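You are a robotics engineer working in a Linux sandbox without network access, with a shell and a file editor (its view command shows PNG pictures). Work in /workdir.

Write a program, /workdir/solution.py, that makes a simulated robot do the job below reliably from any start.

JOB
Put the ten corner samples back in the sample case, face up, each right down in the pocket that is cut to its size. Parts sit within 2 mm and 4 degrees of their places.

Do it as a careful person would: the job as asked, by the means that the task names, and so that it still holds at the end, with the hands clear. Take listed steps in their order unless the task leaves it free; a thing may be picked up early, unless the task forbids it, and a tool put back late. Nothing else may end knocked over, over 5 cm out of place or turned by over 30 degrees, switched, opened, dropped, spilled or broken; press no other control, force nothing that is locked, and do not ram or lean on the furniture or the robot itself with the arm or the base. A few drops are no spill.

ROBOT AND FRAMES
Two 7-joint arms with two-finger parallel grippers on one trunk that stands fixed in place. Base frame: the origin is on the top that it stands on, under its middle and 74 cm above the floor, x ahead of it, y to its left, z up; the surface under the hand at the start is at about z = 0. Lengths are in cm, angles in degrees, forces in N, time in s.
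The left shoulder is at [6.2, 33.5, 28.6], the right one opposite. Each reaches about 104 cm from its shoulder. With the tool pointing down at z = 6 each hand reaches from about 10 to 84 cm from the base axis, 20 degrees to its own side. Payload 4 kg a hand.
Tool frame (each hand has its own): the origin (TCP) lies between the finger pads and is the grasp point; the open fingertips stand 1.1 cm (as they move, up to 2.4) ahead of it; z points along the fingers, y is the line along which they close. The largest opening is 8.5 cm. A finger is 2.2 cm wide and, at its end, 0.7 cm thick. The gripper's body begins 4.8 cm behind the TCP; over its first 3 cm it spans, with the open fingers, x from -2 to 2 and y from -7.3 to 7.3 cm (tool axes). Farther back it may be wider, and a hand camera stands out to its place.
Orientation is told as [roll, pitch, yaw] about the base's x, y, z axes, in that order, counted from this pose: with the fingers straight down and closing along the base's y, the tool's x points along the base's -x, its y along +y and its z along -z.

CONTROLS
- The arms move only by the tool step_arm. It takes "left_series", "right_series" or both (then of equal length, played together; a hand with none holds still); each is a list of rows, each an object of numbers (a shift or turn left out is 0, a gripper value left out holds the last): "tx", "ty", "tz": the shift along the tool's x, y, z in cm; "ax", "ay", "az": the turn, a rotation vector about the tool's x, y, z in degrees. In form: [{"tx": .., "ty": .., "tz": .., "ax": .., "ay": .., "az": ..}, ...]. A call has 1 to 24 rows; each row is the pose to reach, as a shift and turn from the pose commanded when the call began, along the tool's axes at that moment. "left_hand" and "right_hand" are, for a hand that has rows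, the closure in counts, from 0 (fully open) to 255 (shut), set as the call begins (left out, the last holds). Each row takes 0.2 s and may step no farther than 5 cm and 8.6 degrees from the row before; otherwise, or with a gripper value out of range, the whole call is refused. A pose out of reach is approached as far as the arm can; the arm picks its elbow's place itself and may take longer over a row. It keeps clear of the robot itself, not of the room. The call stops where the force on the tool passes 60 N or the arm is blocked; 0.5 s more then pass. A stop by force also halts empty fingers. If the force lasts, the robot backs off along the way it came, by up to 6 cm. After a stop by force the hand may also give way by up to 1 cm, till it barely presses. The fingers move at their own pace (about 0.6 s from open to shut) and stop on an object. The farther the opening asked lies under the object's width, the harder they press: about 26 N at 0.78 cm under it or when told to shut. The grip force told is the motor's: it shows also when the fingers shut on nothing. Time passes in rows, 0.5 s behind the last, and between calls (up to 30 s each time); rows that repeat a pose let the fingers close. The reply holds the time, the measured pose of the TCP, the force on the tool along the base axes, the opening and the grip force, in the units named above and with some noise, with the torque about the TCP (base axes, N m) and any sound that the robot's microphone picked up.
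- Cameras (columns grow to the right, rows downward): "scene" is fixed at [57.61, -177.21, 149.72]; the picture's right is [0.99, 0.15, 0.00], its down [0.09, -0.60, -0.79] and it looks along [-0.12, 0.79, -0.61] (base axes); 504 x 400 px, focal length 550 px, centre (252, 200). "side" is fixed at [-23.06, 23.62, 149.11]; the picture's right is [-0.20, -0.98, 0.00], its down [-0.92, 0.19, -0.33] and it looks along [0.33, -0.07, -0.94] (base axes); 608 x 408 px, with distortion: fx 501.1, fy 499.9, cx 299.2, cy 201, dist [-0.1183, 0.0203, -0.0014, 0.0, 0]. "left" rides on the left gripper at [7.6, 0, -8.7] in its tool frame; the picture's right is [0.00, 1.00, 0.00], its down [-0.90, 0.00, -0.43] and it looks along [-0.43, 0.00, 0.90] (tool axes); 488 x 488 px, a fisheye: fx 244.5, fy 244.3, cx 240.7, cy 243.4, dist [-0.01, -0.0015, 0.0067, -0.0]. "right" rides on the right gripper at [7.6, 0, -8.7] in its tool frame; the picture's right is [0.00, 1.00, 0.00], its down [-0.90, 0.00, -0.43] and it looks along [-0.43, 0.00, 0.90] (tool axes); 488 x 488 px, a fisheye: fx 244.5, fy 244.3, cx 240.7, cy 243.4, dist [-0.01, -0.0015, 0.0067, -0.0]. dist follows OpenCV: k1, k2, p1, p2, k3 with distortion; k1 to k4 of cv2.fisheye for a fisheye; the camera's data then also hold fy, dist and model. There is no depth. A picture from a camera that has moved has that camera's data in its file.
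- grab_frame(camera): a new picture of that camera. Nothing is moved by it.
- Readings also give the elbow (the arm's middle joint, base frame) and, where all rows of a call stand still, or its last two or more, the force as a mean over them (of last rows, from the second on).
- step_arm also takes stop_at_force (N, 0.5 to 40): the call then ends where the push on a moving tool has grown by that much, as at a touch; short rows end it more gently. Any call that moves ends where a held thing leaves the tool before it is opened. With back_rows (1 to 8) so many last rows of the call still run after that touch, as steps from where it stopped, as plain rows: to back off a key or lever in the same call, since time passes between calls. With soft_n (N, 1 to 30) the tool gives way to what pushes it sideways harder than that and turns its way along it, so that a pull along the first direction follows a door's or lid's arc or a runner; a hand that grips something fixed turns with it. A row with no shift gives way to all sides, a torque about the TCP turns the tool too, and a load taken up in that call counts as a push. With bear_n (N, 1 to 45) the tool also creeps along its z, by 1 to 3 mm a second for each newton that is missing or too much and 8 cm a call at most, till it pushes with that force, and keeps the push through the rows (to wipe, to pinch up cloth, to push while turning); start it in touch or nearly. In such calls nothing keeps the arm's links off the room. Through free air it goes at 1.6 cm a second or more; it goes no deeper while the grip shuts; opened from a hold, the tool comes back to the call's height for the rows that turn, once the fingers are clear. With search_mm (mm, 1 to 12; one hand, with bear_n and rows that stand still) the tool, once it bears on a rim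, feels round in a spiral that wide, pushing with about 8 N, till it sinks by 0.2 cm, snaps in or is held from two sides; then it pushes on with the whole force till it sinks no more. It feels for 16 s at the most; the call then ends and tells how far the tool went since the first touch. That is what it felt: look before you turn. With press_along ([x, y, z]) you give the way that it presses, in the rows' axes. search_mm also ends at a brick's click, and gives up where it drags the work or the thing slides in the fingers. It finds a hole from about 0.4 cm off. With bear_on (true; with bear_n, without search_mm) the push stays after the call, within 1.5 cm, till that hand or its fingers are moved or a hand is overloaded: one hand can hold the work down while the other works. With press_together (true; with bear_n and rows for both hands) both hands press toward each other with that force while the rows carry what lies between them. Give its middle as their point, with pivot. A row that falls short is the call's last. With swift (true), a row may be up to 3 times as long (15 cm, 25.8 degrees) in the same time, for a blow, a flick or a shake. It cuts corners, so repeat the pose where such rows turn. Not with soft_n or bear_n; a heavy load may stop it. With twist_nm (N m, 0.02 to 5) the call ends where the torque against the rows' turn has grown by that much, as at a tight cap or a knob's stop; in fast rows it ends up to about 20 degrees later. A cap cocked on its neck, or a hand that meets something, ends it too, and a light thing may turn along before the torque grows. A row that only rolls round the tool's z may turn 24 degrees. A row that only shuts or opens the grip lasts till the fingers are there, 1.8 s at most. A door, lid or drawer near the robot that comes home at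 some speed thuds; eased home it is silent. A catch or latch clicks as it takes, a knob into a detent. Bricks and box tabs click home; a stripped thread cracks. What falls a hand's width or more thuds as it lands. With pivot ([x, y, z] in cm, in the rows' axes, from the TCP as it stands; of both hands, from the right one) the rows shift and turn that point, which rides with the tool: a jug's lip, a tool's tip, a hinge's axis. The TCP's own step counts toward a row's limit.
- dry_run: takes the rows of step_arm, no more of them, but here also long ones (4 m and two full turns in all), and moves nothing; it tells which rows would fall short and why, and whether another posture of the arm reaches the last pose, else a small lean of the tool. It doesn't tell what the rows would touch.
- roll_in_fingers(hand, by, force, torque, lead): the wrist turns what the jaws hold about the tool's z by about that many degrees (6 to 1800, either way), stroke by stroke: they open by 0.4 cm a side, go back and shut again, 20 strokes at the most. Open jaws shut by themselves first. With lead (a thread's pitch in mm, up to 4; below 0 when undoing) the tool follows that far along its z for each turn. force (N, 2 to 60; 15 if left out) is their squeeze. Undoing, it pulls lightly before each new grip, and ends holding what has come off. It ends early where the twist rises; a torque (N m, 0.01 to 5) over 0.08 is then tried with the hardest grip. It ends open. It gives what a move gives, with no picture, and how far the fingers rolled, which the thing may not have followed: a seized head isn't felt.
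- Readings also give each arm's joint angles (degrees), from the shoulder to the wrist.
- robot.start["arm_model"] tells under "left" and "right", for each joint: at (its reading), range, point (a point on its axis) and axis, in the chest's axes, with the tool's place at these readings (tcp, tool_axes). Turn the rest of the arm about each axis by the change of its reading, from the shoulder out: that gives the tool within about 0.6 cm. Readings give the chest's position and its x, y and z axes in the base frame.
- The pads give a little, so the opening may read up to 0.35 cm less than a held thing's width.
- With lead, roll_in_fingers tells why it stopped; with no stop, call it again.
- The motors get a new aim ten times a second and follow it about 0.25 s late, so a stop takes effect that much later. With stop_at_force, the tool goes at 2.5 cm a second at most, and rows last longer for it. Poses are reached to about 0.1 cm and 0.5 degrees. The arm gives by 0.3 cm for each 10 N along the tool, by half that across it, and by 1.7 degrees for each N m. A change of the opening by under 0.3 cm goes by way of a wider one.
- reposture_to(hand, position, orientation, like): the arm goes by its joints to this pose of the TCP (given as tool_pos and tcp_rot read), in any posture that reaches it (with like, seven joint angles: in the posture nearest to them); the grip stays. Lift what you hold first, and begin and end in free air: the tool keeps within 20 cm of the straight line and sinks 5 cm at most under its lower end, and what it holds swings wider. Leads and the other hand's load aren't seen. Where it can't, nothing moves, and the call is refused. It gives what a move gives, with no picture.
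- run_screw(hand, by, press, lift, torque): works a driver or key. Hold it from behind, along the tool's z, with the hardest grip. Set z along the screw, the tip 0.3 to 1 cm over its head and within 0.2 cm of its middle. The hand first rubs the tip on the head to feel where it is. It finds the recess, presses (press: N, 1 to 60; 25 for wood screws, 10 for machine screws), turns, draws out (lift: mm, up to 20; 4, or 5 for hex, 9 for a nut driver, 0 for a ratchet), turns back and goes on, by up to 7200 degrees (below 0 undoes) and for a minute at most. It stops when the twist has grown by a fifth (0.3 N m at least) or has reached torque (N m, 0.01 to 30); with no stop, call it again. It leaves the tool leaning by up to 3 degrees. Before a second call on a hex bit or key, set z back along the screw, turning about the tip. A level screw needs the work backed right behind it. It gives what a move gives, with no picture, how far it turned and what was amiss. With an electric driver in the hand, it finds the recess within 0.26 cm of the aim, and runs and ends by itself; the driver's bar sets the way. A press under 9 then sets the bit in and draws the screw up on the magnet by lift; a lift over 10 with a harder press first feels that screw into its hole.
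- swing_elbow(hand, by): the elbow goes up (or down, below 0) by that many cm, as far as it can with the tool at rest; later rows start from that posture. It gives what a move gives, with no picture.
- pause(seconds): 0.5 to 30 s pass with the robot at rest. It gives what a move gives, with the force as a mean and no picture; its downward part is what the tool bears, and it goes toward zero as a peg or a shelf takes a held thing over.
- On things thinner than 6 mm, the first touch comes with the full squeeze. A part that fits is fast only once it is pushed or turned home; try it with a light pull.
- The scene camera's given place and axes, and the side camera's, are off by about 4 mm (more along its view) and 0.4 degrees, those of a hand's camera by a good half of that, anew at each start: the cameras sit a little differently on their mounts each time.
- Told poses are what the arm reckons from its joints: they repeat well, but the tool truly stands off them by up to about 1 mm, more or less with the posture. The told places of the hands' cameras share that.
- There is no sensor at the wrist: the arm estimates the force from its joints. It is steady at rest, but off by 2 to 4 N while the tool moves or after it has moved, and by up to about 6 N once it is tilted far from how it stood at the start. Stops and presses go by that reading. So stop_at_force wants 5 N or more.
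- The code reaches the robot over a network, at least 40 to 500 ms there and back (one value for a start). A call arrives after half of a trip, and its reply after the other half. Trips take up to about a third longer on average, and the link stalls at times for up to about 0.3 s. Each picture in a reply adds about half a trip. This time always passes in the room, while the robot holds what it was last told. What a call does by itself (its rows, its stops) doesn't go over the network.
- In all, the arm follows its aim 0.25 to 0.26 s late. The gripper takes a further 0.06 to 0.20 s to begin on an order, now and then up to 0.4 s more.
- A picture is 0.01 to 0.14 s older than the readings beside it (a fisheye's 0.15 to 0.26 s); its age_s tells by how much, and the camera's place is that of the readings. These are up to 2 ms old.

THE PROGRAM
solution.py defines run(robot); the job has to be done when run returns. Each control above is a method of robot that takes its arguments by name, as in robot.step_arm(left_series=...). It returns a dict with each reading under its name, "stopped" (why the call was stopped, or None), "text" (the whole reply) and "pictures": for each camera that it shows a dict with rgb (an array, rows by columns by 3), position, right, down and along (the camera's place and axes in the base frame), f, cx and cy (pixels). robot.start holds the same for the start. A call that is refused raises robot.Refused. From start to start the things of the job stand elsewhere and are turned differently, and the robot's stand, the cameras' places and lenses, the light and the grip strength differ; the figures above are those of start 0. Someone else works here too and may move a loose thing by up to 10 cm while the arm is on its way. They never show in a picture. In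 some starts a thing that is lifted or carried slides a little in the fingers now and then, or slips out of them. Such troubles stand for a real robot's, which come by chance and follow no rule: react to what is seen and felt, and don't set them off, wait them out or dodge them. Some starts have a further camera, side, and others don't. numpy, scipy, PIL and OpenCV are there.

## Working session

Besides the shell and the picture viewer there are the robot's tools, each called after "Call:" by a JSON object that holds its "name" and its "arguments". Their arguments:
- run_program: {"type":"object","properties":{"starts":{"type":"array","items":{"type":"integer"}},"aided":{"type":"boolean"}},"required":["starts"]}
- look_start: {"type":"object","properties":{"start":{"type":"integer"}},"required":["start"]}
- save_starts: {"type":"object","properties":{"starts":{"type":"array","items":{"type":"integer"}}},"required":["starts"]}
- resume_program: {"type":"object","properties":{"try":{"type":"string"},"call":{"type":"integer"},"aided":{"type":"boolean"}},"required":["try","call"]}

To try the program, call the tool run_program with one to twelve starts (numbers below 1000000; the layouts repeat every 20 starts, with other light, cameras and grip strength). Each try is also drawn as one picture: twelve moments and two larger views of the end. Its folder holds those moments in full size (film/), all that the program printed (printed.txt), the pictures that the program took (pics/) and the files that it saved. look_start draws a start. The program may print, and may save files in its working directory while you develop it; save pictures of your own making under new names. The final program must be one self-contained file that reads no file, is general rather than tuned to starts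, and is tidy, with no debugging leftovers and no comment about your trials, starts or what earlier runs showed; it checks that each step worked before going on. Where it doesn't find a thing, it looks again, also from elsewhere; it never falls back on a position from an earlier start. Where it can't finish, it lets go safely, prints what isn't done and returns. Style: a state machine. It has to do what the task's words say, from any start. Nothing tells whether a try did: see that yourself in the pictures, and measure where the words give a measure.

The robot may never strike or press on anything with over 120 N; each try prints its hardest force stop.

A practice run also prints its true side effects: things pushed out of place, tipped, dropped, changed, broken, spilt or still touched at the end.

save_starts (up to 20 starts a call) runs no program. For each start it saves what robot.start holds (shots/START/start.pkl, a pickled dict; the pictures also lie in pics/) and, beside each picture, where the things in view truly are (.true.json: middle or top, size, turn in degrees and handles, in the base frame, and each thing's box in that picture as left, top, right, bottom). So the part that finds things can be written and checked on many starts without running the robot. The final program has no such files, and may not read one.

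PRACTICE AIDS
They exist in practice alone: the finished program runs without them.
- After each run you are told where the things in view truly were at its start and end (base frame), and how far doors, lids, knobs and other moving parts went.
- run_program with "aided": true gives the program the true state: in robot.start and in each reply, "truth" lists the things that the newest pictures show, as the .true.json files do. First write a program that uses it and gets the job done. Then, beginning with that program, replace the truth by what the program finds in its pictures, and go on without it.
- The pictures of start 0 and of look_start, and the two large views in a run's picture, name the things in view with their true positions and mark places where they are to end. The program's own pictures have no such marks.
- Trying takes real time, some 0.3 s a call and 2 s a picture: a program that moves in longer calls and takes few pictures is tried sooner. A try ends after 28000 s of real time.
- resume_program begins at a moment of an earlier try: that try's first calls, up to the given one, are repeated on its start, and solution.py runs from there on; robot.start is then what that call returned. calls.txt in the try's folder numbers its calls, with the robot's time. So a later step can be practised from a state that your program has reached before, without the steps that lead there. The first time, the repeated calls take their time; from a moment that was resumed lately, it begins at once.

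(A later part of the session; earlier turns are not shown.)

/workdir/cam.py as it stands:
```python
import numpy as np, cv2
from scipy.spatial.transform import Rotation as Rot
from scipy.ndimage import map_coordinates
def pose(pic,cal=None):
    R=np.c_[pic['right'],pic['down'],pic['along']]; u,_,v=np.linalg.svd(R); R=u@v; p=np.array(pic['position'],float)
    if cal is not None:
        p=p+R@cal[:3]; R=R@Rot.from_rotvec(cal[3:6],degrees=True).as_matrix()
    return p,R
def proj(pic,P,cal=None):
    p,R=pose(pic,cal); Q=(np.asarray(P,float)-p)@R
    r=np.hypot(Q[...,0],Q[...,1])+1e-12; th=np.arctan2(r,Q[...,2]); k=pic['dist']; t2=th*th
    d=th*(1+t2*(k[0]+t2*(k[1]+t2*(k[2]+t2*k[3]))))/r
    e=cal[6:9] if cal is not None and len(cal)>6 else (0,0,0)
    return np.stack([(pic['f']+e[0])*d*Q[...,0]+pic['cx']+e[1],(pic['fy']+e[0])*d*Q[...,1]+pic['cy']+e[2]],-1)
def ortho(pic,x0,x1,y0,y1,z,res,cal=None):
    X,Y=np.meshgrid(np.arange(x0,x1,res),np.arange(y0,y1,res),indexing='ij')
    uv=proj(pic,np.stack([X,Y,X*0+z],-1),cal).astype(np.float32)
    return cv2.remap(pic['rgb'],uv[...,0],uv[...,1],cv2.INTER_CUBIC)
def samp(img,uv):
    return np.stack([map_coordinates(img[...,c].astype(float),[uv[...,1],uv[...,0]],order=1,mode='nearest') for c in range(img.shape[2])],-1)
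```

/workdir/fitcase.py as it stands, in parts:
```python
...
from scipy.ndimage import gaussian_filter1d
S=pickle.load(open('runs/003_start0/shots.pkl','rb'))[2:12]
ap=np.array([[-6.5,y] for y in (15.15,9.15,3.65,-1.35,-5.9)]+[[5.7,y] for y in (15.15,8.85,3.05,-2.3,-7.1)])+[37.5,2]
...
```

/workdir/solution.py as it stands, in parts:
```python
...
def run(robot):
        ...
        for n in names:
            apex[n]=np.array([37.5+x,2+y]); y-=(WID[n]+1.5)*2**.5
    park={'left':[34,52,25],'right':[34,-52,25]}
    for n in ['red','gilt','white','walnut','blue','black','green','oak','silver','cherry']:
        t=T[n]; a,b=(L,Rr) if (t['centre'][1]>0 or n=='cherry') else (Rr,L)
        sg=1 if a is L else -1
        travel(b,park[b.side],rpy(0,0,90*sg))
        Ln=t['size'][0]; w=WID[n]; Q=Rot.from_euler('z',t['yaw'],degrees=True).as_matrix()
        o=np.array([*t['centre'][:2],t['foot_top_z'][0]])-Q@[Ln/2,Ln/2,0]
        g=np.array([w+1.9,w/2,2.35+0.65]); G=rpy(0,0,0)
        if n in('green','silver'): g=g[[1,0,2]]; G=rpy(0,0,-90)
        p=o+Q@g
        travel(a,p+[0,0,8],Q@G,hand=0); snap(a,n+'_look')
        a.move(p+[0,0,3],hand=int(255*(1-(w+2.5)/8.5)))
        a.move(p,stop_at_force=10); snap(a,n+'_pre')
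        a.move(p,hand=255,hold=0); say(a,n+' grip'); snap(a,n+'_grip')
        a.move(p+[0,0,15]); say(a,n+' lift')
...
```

View /workdir/runs/004_start0/film.png

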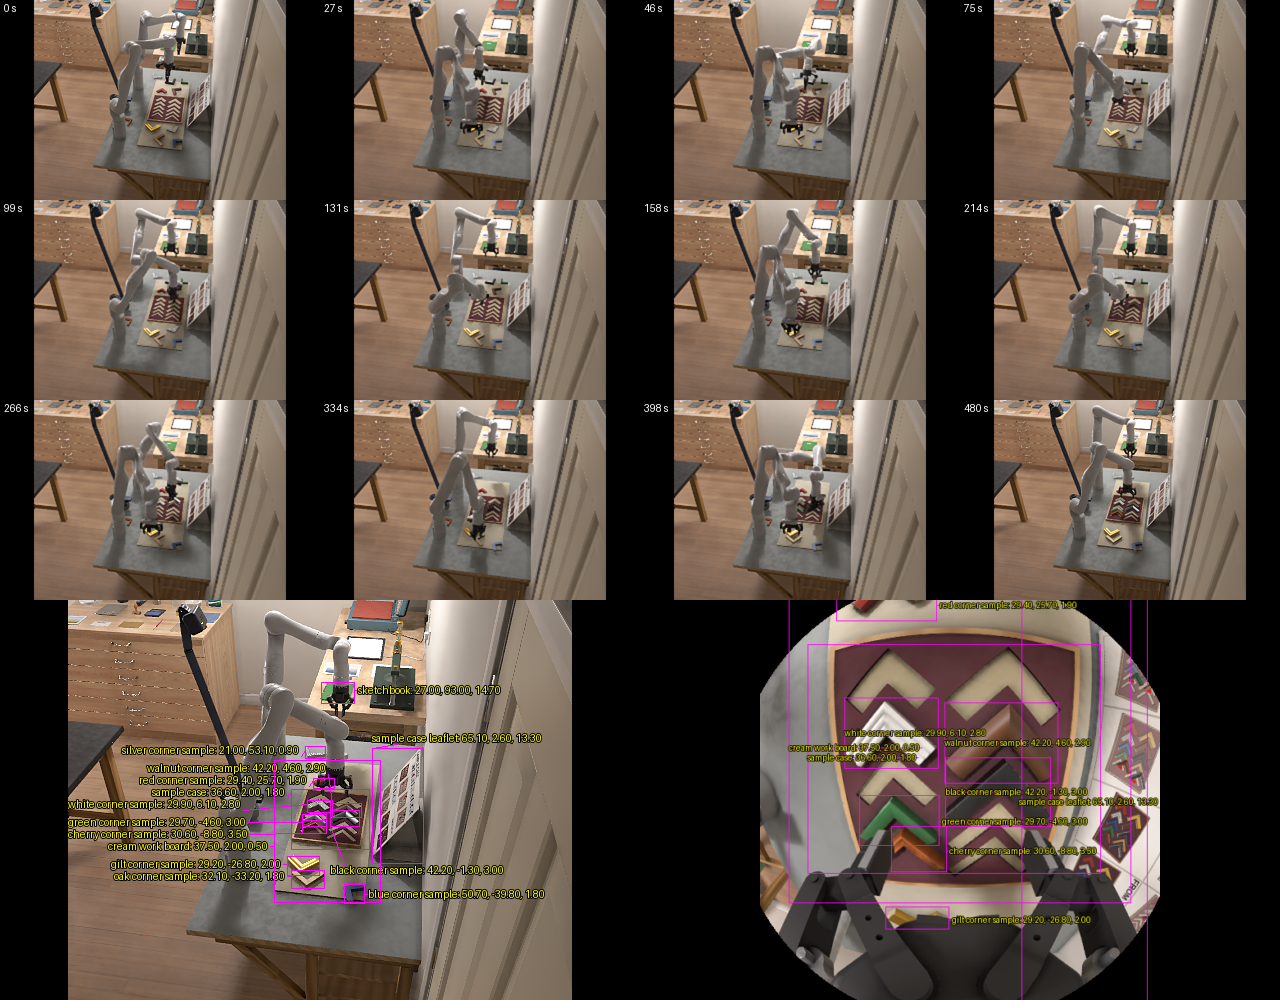

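```bash
cd /workdir && grep -E "^(blue|black|green) |went since" runs/004_start0/printed.txt | cut -c1-150; python3 -c "
import pickle,cv2,numpy as np
S=pickle.load(open('runs/004_start0/shots.pkl','rb'))
last={}
for s in S:
    for t in s['truth']:
        k=(t['centre'],t['yaw'],t['tilt'])
        if t['name'].split()[0] in ('oak','blue','gilt') or t['name']=='sample case':
            if last.get(t['name'])!=k: print(s['tag'],t['name'],k)
            last[t['name']]=k
D={s['tag']:s for s in S}
ims=[D[k]['pic']['rgb'][:,:,::-1] for k in ('white_grip','green_hover','walnut_low','walnut_end','green_end','final')]
cv2.imwrite('v/b.png',np.vstack([np.hstack(ims[i*3:i*3+3]) for i in range(2)]))
"
```

```text
["left joints allow a turn about the tool's z of: [320.0, -150.0]", 'the left tool went since the first touch: [0.28, 0.27, -0.46]', 'stopped in row 3
blue grip [ 47.97 -37.48   3.9 ] [47.91, -37.31, 4.15] [0.2, 0.0, -79.1] [0.1, 0.5, 0.4] 2.07 25.7 [  1.  38.  10. 111. -11.  32. 117.] 208.6
blue lift [ 47.9  -37.3   19.19] [47.9, -37.3, 19.19] [0.2, -0.1, -79.1] [-0.2, 0.4, 1.1] 0.0 18.8 [  4.  22.  13. 102.  -6.  56. 113.] 210.7
blue hover [28.62  1.98  7.8 ] [28.57, 1.94, 7.76] [-0.1, 0.2, -134.9] [-0.1, 0.3, 0.4] 0.0 18.7 [ 64.  33.  11. 111. -10.  37.  -2.] 227.6
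blue low [28.62  1.98  5.8 ] [28.6, 2.0, 5.75] [-0.2, 0.2, -134.9] [0.1, 0.8, 0.5] 0.0 18.9 [ 64.  35.  10. 112. -11.  34.  -2.] 228.7
blue down [28.62  1.98  4.5 ] [28.58, 2.01, 4.51] [-0.2, 0.2, -134.9] [0.3, 0.7, 0.8] 0.0 18.8 [ 64.  37.   9. 112. -11.  32.  -2.] 231.4
blue open [28.62  1.98  4.5 ] [28.74, 2.1, 4.71] [0.0, 0.2, -135.0] [0.6, 1.8, 5.6] 2.81 0.1 [ 64.  37.  10. 112. -11.  32.  -2.] 232.6
black grip [38.39 43.45  3.9 ] [38.38, 43.34, 3.74] [-0.7, 0.4, 82.0] [1.8, 0.2, 2.3] 2.28 25.9 [-60.  52. -63. 125.  68.  49.  50.] 250.7
black lift [38.39 43.45 18.9 ] [38.28, 43.44, 18.69] [-0.7, 0.4, 82.0] [2.3, 0.5, -0.5] 2.28 26.1 [-73.  40. -85. 115.  44.  67.  68.] 252.5
black hover [40.95  1.2   7.8 ] [40.96, 1.13, 8.02] [0.9, 0.2, -135.1] [2.5, -0.6, 1.3] 2.28 26.1 [ 40.  37.  -4. 100.   4.  42. -91.] 267.5
black low [40.95  1.2   5.8 ] [40.99, 1.11, 6.01] [0.9, 0.2, -135.0] [0.4, 0.1, 0.8] 2.28 25.3 [ 40.  40.  -4. 101.   4.  39. -91.] 268.6
black down [41.    1.05  5.48] [41.0, 1.05, 5.48] [1.2, 0.4, -135.0] [-0.2, -0.6, 1.1] 2.28 25.0 [ 40.  40.  -3. 101.   4.  38. -91.] 270.9
black search [40.93  1.49  4.88] [40.93, 1.49, 4.88] [1.3, 0.3, -134.9] [1.8, -0.8, 0.4] 2.31 26.0 [ 40.  40.  -3. 102.   4.  36. -90.] 278.1
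["left joints allow a turn about the tool's z of: [320.0, -140.0]", 'the left tool went since the first touch: [-0.11, 0.41, -0.58]', 'stopped in row 
black open [40.93  1.49  4.88] [40.96, 1.45, 5.02] [1.4, 0.3, -134.9] [0.9, -0.5, -0.6] 2.92 0.0 [ 40.  40.  -3. 102.   4.  36. -90.] 279.2
green grip [46.18 45.91  3.9 ] [46.2, 45.86, 3.91] [0.3, -0.2, -87.0] [0.9, -0.2, 0.4] 1.77 26.0 [-11.  38.  10. 111. -12.  32. -64.] 291.1
green lift [46.18 45.91 18.9 ] [46.13, 45.86, 18.94] [0.3, -0.2, -87.0] [1.1, 1.0, -0.5] 1.77 25.8 [ -7.  22.  15. 102.  -7.  56. -68.] 292.9
green hover [32.67 -2.74  7.8 ] [32.7, -2.75, 7.87] [0.0, 0.3, 135.0] [2.2, -0.9, 0.5] 1.77 26.5 [ 47.  36.  -9. 105.   8.  40. -15.] 307.7
green low [32.67 -2.74  5.8 ] [32.72, -2.71, 5.85] [0.0, 0.2, 135.0] [1.7, 0.7, 2.3] 1.77 25.9 [ 48.  38.  -8. 105.   8.  37. -16.] 308.9
green down [32.74 -2.78  5.65] [32.74, -2.78, 5.65] [0.0, 0.2, 135.0] [1.2, 0.3, 1.2] 1.77 25.0 [ 48.  38.  -8. 105.   8.  37. -16.] 310.6
green search [32.53 -2.61  5.12] [32.53, -2.61, 5.12] [0.1, 0.4, 136.3] [1.4, -2.0, 0.8] 1.77 25.7 [ 48.  38.  -8. 106.   8.  35. -17.] 317.3
["left joints allow a turn about the tool's z of: [240.0, -220.0]", 'the left tool went since the first touch: [-0.24, 0.18, -0.5]', 'stopped in row 3
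green open [32.53 -2.61  5.12] [32.53, -2.61, 5.12] [0.0, 0.4, 136.3] [1.6, -1.6, 1.1] 2.36 0.1 [ 48.  39.  -8. 106.   8.  35. -17.] 318.5
["left joints allow a turn about the tool's z of: [220.0, -210.0]", 'the left tool went since the first touch: [-0.55, -0.66, 0.0]'] ['stopped', 'text
["left joints allow a turn about the tool's z of: [340.0, -130.0]", 'the left tool went since the first touch: [-0.02, 0.32, -0.17]'] ['stopped', 'tex
grip80 gilt corner sample ([29.3, -21.5, 2.0], 45.0, 0)
grip80 oak corner sample ([38.5, -35.0, 1.8], -45.0, 0)
grip80 blue corner sample ([50.4, -36.6, 1.8], -79.0, 0)
grip80 sample case ([37.5, 2.0, 1.8], -90.0, 0)
gilt_pre gilt corner sample ([29.2, -26.8, 1.9], 45.0, 0)
gilt_grip gilt corner sample ([29.2, -26.8, 2.0], 45.0, 0)
walnut_down sample case ([37.3, 2.1, 1.7], -90.0, 0)
walnut_done sample case ([37.3, 2.1, 1.8], -90.0, 0)
blue_end blue corner sample ([50.7, -39.8, 1.8], -72.0, 0)
oak_end oak corner sample ([32.1, -33.2, 1.8], 141.0, 180)
silver_down sample case ([36.6, 2.0, 1.7], -91.0, 0)
silver_done sample case ([36.6, 2.0, 1.8], -91.0, 0)
```

View /workdir/v/b.png

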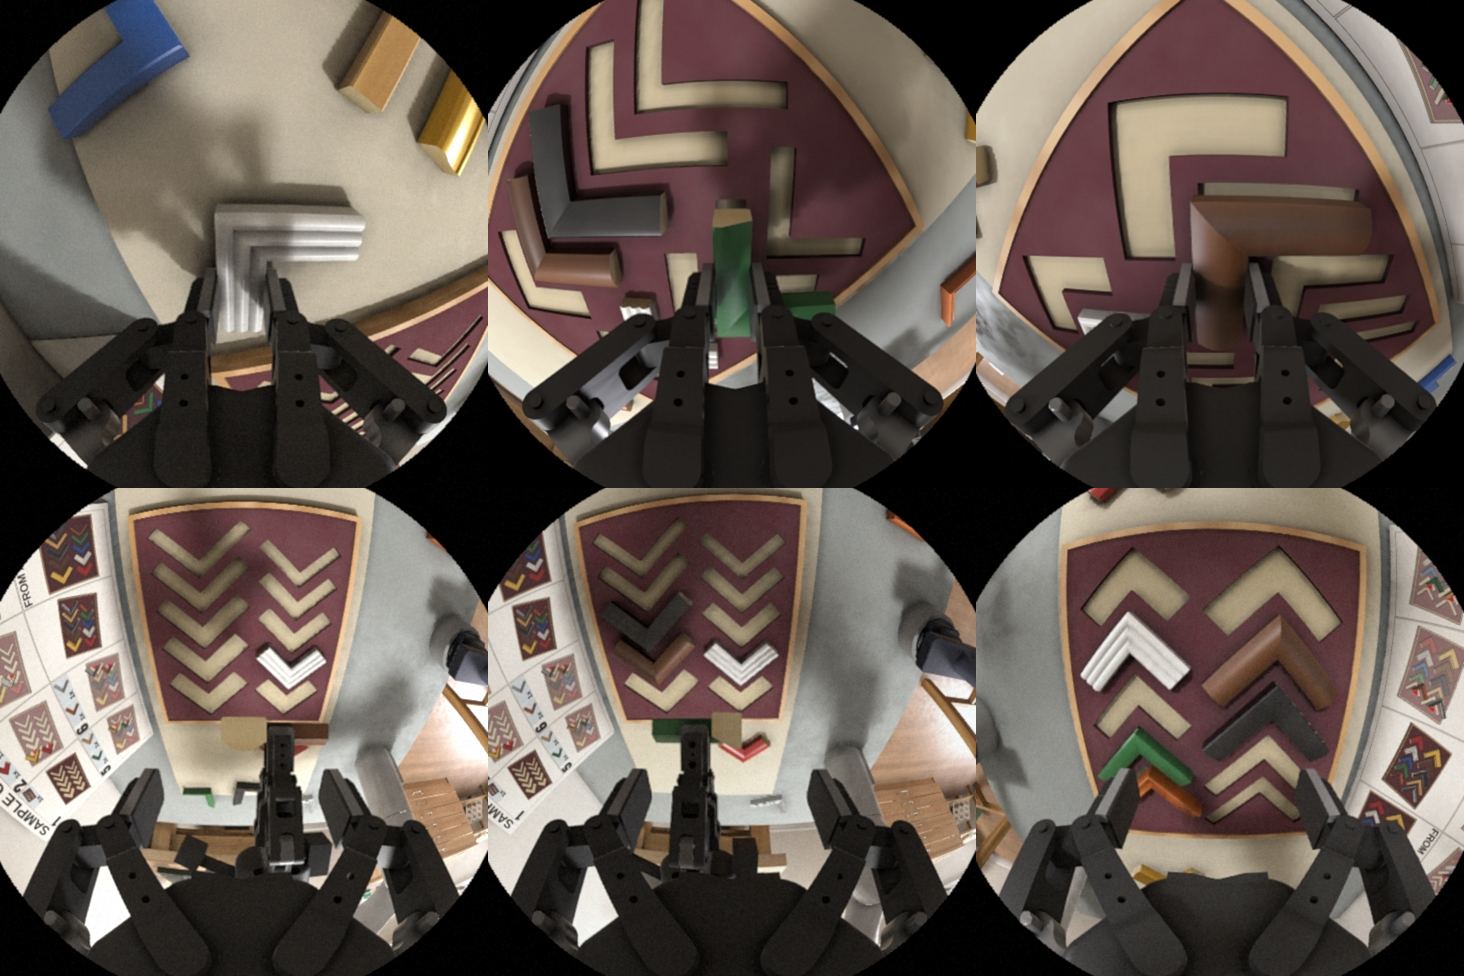

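```bash
cd /workdir && cat > ends.py <<'EOF'
from cam import *
import pickle
WID=dict(red=2.8,white=2.45,blue=2.1,green=1.75,cherry=1.4,gilt=3,walnut=2.65,black=2.3,oak=1.95,silver=1.6)
S=pickle.load(open('runs/004_start0/shots.pkl','rb'))+pickle.load(open('runs/003_start0/shots.pkl','rb'))
D={s['tag']:s for s in S}
U,V=np.meshgrid(np.arange(-.6,3.6,.014),np.arange(2.8,-.6,-.014))
def rect(pic,P):
    uv=proj(pic,P).astype(np.float32);o=cv2.remap(pic['rgb'],uv[...,0],uv[...,1],cv2.INTER_CUBIC)[...,::-1]
    return (255*(o/255.)**.75).astype(np.uint8)
rows=[]
for n,w in WID.items():
    c=[]
    for s in S:
        for t in s['truth']:
            if t['name'].startswith(n) and t['tilt']==0 and t['centre'][2]<2.2 and s['tag'] not in (n+'_grip',):
                L=t['size'][0];Q=Rot.from_euler('z',t['yaw'],degrees=True).as_matrix();o=np.array([*t['centre'][:2],t['foot_top_z'][0]])-Q@[L/2,L/2,0]
                for k in (0,1):
                    m=o+Q[:,k]*L+Q[:,1-k]*w/2+[0,0,1.5];d=s['pic']['position']-m;r=np.linalg.norm(d);uv=proj(s['pic'],m)
                    if uv[1]<265 and np.hypot(*(uv-244))<225: c.append((d@Q[:,k]/r/r,len(c),s['pic'],o+Q[:,k]*L,Q[:,1-k]))
    c.sort(reverse=True)
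    ims=[rect(p,o+U[...,None]*e+V[...,None]*[0,0,1]) for _,_,p,o,e in c[:2]]
    if n in('white','walnut','black','green','cherry'):
        s=D[n+'_end'];p,R=s['other'];L=7.2 if n in('white','green','cherry') else 8.8
        sg=-1 if n=='green' else 1
        ims[0]=rect(s['pic'],p+np.stack([w+1.9-U,U*0+sg*(L-w/2),3-V],-1)@R.T)
    for im in ims:
        for u in np.arange(0,3.1,.5):
            for v in np.arange(0,2.6,.5): cv2.circle(im,(int((u+.6)/.014),int((2.8-v)/.014)),1,(255,255,0),-1)
    cv2.putText(ims[0],n,(5,15),0,.5,(0,255,255))
    rows.append(np.vstack(ims))
cv2.imwrite('v/a.png',np.vstack([np.hstack(rows[:5]),np.hstack(rows[5:])]))
EOF
python3 ends.py
```

```text
(no output)
```

View /workdir/v/a.png

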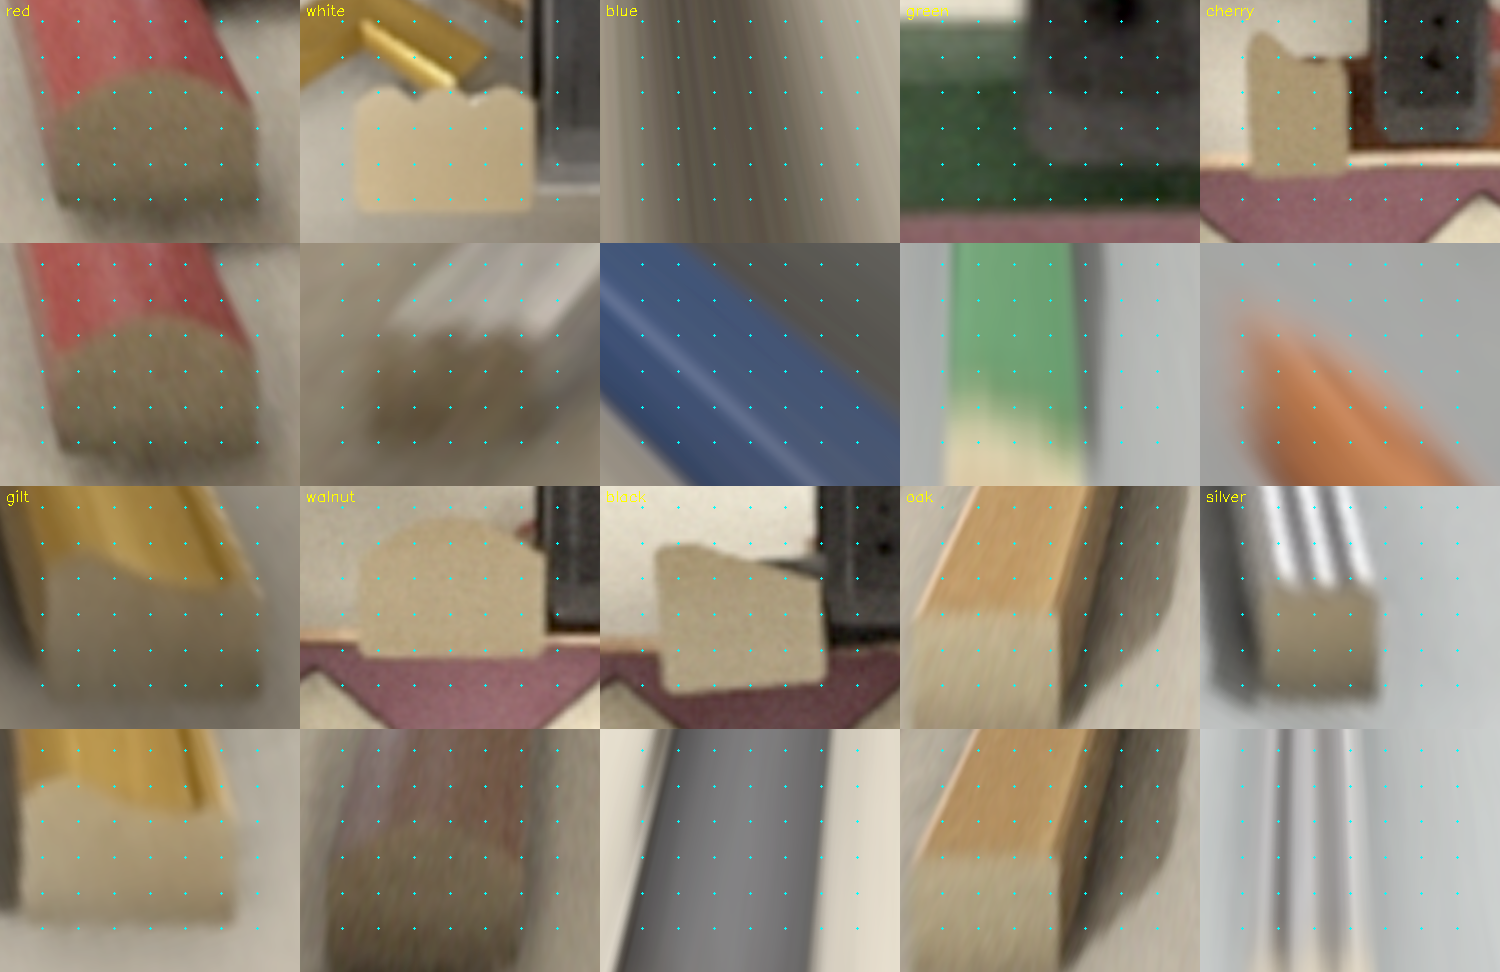

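```bash
cd /workdir
cat > col.py <<'EOF'
from cam import *
import pickle,json,collections
WID=dict(red=2.8,white=2.45,blue=2.1,green=1.75,cherry=1.4,gilt=3,walnut=2.65,black=2.3,oak=1.95,silver=1.6)
def feat(c):
    l=np.log(c+8.); return np.stack([l.mean(-1),l[...,0]-l[...,1],l[...,2]-l[...,1]],-1)
out=collections.defaultdict(list)
for i in range(20):
    d=pickle.load(open(f'shots/{i}/start.pkl','rb'));T={}
    for c in d['pictures']:
        for t in json.load(open(f'shots/{i}/pics/000_{c}.true.json'))['things']: T[t['name']]=t
    for c in('left','right'):
        pic=d['pictures'][c];cx,cy,_=T['sample case']['centre']
        if i<6: print(i,c,pic['rgb'].shape,pic['f'],pic['cx'],pic['cy'],pic['dist'],(pic['position']-d[c+'_tool_pos']).round(2),pic['along'])
        def get(P):
            uv=proj(pic,np.array(P));ok=(uv[:,1]<265)&(np.hypot(*(uv-244).T)<215)
            return np.median(feat(samp(pic['rgb'],uv[ok])),0) if ok.sum()>6 else None
        b=get([[cx+x,cy+y*s,.9] for x in range(-15,16,2) for y in range(19,43,2) for s in(1,-1)])
        out['board'].append(b)
        for n,P in (('table',[[cx-x,cy+y,0] for x in (19,21,23) for y in range(-60,60,2)]),('foam',[[cx+x,cy+y,2.4] for x in (-12.8,-1,12.8) for y in range(-15,15,1)]),('floor',[[cx+x,cy+y,1.9] for x in (-7,-6.5,5.5,6) for y in (13,12.5,7,7.3)])):
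            v=get(P)
            if v is not None: out[n].append(v-b)
        for n,w in WID.items():
            t=T[n+' corner sample'];L=t['size'][0];Q=Rot.from_euler('z',t['yaw'],degrees=True).as_matrix()
            P=np.array([[s,u*w,0] for s in np.linspace(w,L-1,6) for u in(.35,.5,.65)]);P=np.r_[P,P[:,[1,0,2]]]
            v=get(t['centre']+(P+[-L/2,-L/2,.6])@Q.T)
            if v is not None: out[n].append(v-b)
np.set_printoptions(precision=2,suppress=True)
for n,v in out.items(): v=np.array(v);print(n.ljust(7),len(v),v.mean(0),v.std(0),v.min(0),v.max(0))
EOF
python3 col.py
```

```text
0 left (488, 488, 3) 244.5 240.7 243.4 [-0.01   -0.0015  0.0067 -0.    ] [-7.68  0.04  8.72] [ 0.4319  0.0019 -0.9019]
0 right (488, 488, 3) 244.5 240.7 243.4 [-0.01   -0.0015  0.0067 -0.    ] [-7.61  0.05  8.77] [ 4.308e-01  6.000e-04 -9.024e-01]
1 left (488, 488, 3) 244.5 240.7 243.4 [-0.01   -0.0015  0.0067 -0.    ] [-7.47  0.02  8.73] [ 0.4317 -0.0012 -0.9021]
1 right (488, 488, 3) 244.5 240.7 243.4 [-0.01   -0.0015  0.0067 -0.    ] [-7.58 -0.03  8.75] [ 4.317e-01 -4.000e-04 -9.020e-01]
2 left (488, 488, 3) 244.5 240.7 243.4 [-0.01   -0.0015  0.0067 -0.    ] [-7.48 -0.04  8.71] [ 0.4313  0.001  -0.9022]
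2 right (488, 488, 3) 244.5 240.7 243.4 [-0.01   -0.0015  0.0067 -0.    ] [-7.58 -0.04  8.77] [ 0.4301  0.001  -0.9028]
3 left (488, 488, 3) 244.5 240.7 243.4 [-0.01   -0.0015  0.0067 -0.    ] [-7.63  0.03  8.69] [ 4.319e-01  8.000e-04 -9.019e-01]
3 right (488, 488, 3) 244.5 240.7 243.4 [-0.01   -0.0015  0.0067 -0.    ] [-7.6   0.03  8.72] [ 0.4305 -0.0022 -0.9026]
4 left (488, 488, 3) 244.5 240.7 243.4 [-0.01   -0.0015  0.0067 -0.    ] [-7.63 -0.03  8.72] [ 4.305e-01  9.000e-04 -9.026e-01]
4 right (488, 488, 3) 244.5 240.7 243.4 [-0.01   -0.0015  0.0067 -0.    ] [-7.62 -0.01  8.77] [ 0.4315  0.001  -0.9021]
5 left (488, 488, 3) 244.5 240.7 243.4 [-0.01   -0.0015  0.0067 -0.    ] [-7.61 -0.11  8.71] [ 0.4326  0.0033 -0.9016]
5 right (488, 488, 3) 244.5 240.7 243.4 [-0.01   -0.0015  0.0067 -0.    ] [-7.61 -0.02  8.76] [ 4.305e-01 -4.000e-04 -9.026e-01]
board   40 [ 5.07  0.06 -0.14] [0.16 0.04 0.04] [ 4.73 -0.03 -0.23] [ 5.4   0.13 -0.06]
table   16 [-0.09 -0.07  0.09] [0.07 0.01 0.01] [-0.32 -0.09  0.07] [-0.   -0.04  0.11]
foam    40 [-0.85  0.38  0.15] [0.15 0.02 0.04] [-1.3   0.35  0.01] [-0.51  0.43  0.2 ]
floor   40 [-0.01  0.02 -0.08] [0.13 0.02 0.02] [-0.33 -0.03 -0.12] [ 0.34  0.05 -0.01]
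red     28 [-0.56  0.69  0.06] [0.24 0.14 0.04] [-0.83  0.39  0.01] [0.   0.91 0.16]
green   33 [-0.5  -0.45 -0.23] [0.13 0.04 0.05] [-0.81 -0.53 -0.32] [-0.14 -0.29 -0.05]
walnut  36 [-0.63  0.21 -0.06] [0.19 0.04 0.04] [-0.9   0.07 -0.16] [-0.23  0.3   0.07]
black   25 [-0.84 -0.03  0.1 ] [0.14 0.02 0.02] [-1.02 -0.09  0.06] [-0.43  0.01  0.16]
silver  17 [-0.05 -0.05  0.12] [0.09 0.03 0.03] [-0.23 -0.16  0.08] [ 0.14 -0.02  0.21]
white   21 [ 0.19 -0.04  0.09] [0.06 0.01 0.01] [ 0.09 -0.07  0.05] [ 0.31 -0.01  0.12]
blue    19 [-0.61 -0.33  0.51] [0.12 0.07 0.1 ] [-0.88 -0.42  0.11] [-0.26 -0.07  0.57]
gilt    20 [-0.3   0.19 -0.71] [0.18 0.04 0.07] [-0.5   0.05 -0.83] [ 0.08  0.24 -0.49]
oak     17 [-0.31  0.22 -0.36] [0.06 0.02 0.02] [-0.44  0.18 -0.39] [-0.18  0.24 -0.3 ]
```

```bash
cd /workdir && mkdir -p src && cat > src/a_base.py <<'EOF'
"""Put the ten corner samples face up into their pockets in the sample case.

The hand cameras do all the seeing. Each is first calibrated on the case. Then, sample by
sample: find it, fit its pose from two sides, grip one leg, measure how it sits in the
fingers and where its pocket is, lower it in under force control, let go and look again.

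Lengths are in cm, angles in degrees, and poses are 4 x 4 matrices in the base frame.
"""
import itertools
from collections import namedtuple
from enum import Enum, auto

import cv2
import numpy as np
from numpy.linalg import inv, norm
from scipy.ndimage import gaussian_filter1d
from scipy.optimize import least_squares
from scipy.spatial.transform import Rotation

# ---------------------------------------------------------------------------- poses


def make_pose(position=(0, 0, 0), turn=(0, 0, 0)):
    """The pose with this position and this rotation vector."""
    pose = np.eye(4)
    pose[:3, :3] = Rotation.from_rotvec(turn, degrees=True).as_matrix()
    pose[:3, 3] = position
    return pose


def level_pose(position, yaw):
    return make_pose(position, (0, 0, yaw))


def turn_of(pose):
    return Rotation.from_matrix(pose[:3, :3]).as_rotvec(degrees=True)


def yaw_of(pose):
    return np.degrees(np.arctan2(pose[1, 0] - pose[0, 1], pose[0, 0] + pose[1, 1]))


def tilt_of(pose):
    return np.degrees(np.arccos(np.clip(pose[2, 2], -1, 1)))


def apply(pose, points):
    return np.asarray(points, float) @ pose[:3, :3].T + pose[:3, 3]


def raised(pose, height):
    return make_pose((0, 0, height)) @ pose


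def wrap(angle):
    return (angle + 180) % 360 - 180


def unit(vectors):
    return vectors / (norm(vectors, axis=-1, keepdims=True) + 1e-12)


def lattice(xs, ys, zs):
    return np.array(list(itertools.product(xs, ys, zs)), float)


def at_height(points, z):
    points = np.asarray(points, float)
    return np.concatenate([points, np.full(points.shape[:-1] + (1,), z)], axis=-1)


EOF
cat > src/d_arm.py <<'EOF'
# ---------------------------------------------------------------------------- arms

FINGERS_DOWN = np.diag([-1.0, 1.0, -1.0, 1.0])
FULL_OPENING = 8.5
FINGERTIP = 2.35            # ahead of the TCP when the fingers hold a sample
WRIST = (0, 0, -31.0)       # in the tool's frame
WRIST_REACH = (25.2, 71.5)  # from the shoulder, within the elbow's range
MAX_ROWS = 24
ROW_SHIFT = 4.0
ROW_TURN = 7.5


class Setback(Exception):
    """A step did not work."""


def tool_pose(position, yaw):
    return level_pose(position, yaw) @ FINGERS_DOWN


def tool_yaw(pose):
    return yaw_of(pose @ FINGERS_DOWN)


def gap(a, b):
    """Distance and angle between two poses."""
    between = inv(a) @ b
    return norm(between[:3, 3]), norm(turn_of(between))


def straight(start, goal, shift=ROW_SHIFT):
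    """The poses, a row apart, on the shortest way from start to goal."""
    distance, angle = gap(start, goal)
    count = int(max(1, np.ceil(distance / shift), np.ceil(angle / ROW_TURN)))
    between = inv(start) @ goal
    return [start @ make_pose(between[:3, 3] * part, turn_of(between) * part)
            for part in np.arange(1, count + 1) / count]


class Arm:
    """One arm with its gripper and its camera."""

    def __init__(self, robot, side):
        self.robot = robot
        self.side = side
        self.sign = 1 if side == "left" else -1
        self.reply = robot.start
        joints = np.array(robot.start["arm_model"][side]["point"])
        self.shoulder = robot.start["chest position"] + np.r_[joints[0, :2], joints[1, 2]]
        self.mount = np.eye(4)  # how the camera truly sits, seen from its told place
        self.white = None       # the chroma that this camera gives to grey things

    def reading(self, name):
        return self.reply[f"{self.side}_{name}"]

    @property
    def pose(self):
        turn = Rotation.from_euler("xyz", self.reading("tcp_rot"), degrees=True)
        return make_pose(self.reading("tool_pos"), turn.as_rotvec(degrees=True)) @ FINGERS_DOWN

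    @property
    def opening(self):
        return self.reading("gripper_width")

    def look(self):
        picture = self.robot.grab_frame(camera=self.side)["pictures"][self.side]
        return View(picture, self)

    def bearing(self, position):
        dx, dy = (position - self.shoulder)[:2]
        return np.degrees(np.arctan2(dy, dx))

    def twist(self, pose):
        """About how far the last joint is turned: 0 with the camera away from the shoulder."""
        return wrap(tool_yaw(pose) - self.bearing(apply(pose, WRIST)) + 180)

    def twist_now(self):
        joints = self.reading("joint angles")
        rough = -self.sign * (joints[6] + joints[4] * np.cos(np.radians(joints[5])))
        return rough + wrap(self.twist(self.pose) - rough)

    def upright(self, position, twist):
        """The pose with the fingers straight down at this position and twist."""
        return tool_pose(position, twist + self.bearing(position) - 180)

    def reaches(self, pose):
        return WRIST_REACH[0] <= norm(apply(pose, WRIST) - self.shoulder) <= WRIST_REACH[1]

    def within_reach(self, pose):
        """The pose, shifted level toward or away from the shoulder as far as it must be."""
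        wrist = apply(pose, WRIST) - self.shoulder
        near, far = np.sqrt(np.maximum(np.square(WRIST_REACH) - wrist[2] ** 2, 15.0 ** 2))
        radius = norm(wrist[:2])
        shift = unit(wrist[:2]) * (np.clip(radius, near, far) - radius)
        return make_pose((*shift, 0)) @ pose

    def swing(self, start, goal, twist):
        """The poses from start, at this twist, to goal, turning the way that the wrist can."""
        ends = start, goal
        bearings = [self.bearing(apply(end, WRIST)) for end in ends]
        yaw = self.twist(goal) - twist + bearings[1] - bearings[0]
        leans = [turn_of(end @ inv(tool_pose((0, 0, 0), tool_yaw(end)))) for end in ends]
        shift, lean = goal[:3, 3] - start[:3, 3], leans[1] - leans[0]
        count = int(np.ceil(max(norm(shift) / ROW_SHIFT, (abs(yaw) + norm(lean)) / ROW_TURN, 1)))
        way = [make_pose(start[:3, 3] + shift * part, leans[0] + lean * part)
               @ tool_pose((0, 0, 0), tool_yaw(start) + yaw * part)
               for part in np.arange(1, count) / count]
        return [self.within_reach(pose) for pose in way] + [goal]

    def series(self, poses):
        steps = [inv(self.pose) @ pose for pose in poses]
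        rows = [dict(zip(("tx", "ty", "tz", "ax", "ay", "az"),
                         np.r_[step[:3, 3], turn_of(step)].tolist())) for step in steps]
        return {f"{self.side}_series": rows}

    def can_follow(self, poses):
        return "fall short" not in self.robot.dry_run(**self.series(poses))["text"]

    def step(self, poses, **options):
        """One call of step_arm. Tells whether it ran to its end."""
        self.reply = self.robot.step_arm(**self.series(poses), **options)
        return not self.reply["stopped"]

    def follow(self, way, shift=ROW_SHIFT, **options):
        """Go through these poses and come to rest. Tells whether nothing stopped the arm."""
        rows = []
        for start, goal in zip([self.pose] + way, way + way[-1:]):
            rows += straight(start, goal, shift)
        while rows:
            lead = straight(self.pose, rows[0])
            if len(lead) > 4:
                return False
            rows = lead + rows[1:]
            if not self.step(rows[:MAX_ROWS], **options):
                return False
            rows = rows[MAX_ROWS:]
        return True

    def is_at(self, goal, distance=1.0, angle=3.0):
        off = gap(self.pose, goal)
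        return off[0] < distance and off[1] < angle

    def settle(self, goal, distance, angle):
        """Go straight to goal and correct till the readings agree with it."""
        for _ in range(4):
            if self.is_at(goal, distance, angle) or not self.follow([goal]):
                break

    def set_fingers(self, opening):
        counts = np.interp(opening, (0, 1.8, 5.24, FULL_OPENING), (255, 200, 100, 0))
        self.step([self.pose], **{f"{self.side}_hand": int(round(counts))})


EOF
cat > collect.py <<'EOF'
import pickle
def View(p,a): return p
def run(robot):
    T={t['name'].replace(' corner sample',''):t for t in robot.start['truth']}
    cx,cy,_=T['sample case']['centre']
    A={s:Arm(robot,s) for s in('left','right')}; shots=[]
    def snap(a,tag):
        r=robot.grab_frame(camera=a.side)
        for t in r['truth']: T[t['name'].replace(' corner sample','')]=t
        shots.append(dict(tag=tag,side=a.side,pic=r['pictures'][a.side],truth=dict(T),pose=a.pose,width=a.opening))
    def go(a,g,tag=''):
        s=a.pose; way=[]
        def back(p): return make_pose((min(0,cx+9-p[0,3]),0,0))@p
        ok=a.follow([back(s)]+a.swing(back(s),back(g),a.twist_now()+wrap(a.twist(back(s))-a.twist(s)))+[g])
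        print(a.side,tag,ok,np.round(gap(a.pose,g),2),g[:3,3].round(1),round(a.twist(g)),np.round(a.reading('joint angles')),a.reply['clock'])
    park=lambda a:go(a,a.upright(np.array([32,a.sign*44,30.]),a.sign*-90),'park')
    park(A['left'])
    for a in (A['right'],A['left']):
        for dx,dy,z,yaw in ((0,3,13,90),(0,0,10,180),(0,-3,13,-90))[::-a.sign*-1]:
            go(a,tool_pose((cx+dx-(4 if yaw==180 else 0),cy+dy,z),yaw),'cal'); snap(a,'cal')
        for x,y in ((cx-14,cy+a.sign*24),(cx+9,cy+a.sign*36),(cx-12,cy+a.sign*44)):
            go(a,a.within_reach(a.upright(np.array([x,y,21.]),a.sign*-100)),'survey'); snap(a,'survey')
        for n in (['cherry','oak','blue','white','gilt'] if a.sign<0 else ['silver','black','green','walnut','red']):
            for k in(-1,1):
                c=np.array(T[n]['centre']); p=a.upright(np.r_[c[:2],10.],a.sign*-100)
                go(a,a.within_reach(p@make_pose((-4.5+2.5*k,4*k,0))),n); snap(a,n)
        park(a)
    pickle.dump(shots,open('shots.pkl','wb'))
EOF
cat src/a_base.py src/d_arm.py collect.py > solution.py
```

```text
(no output)
```

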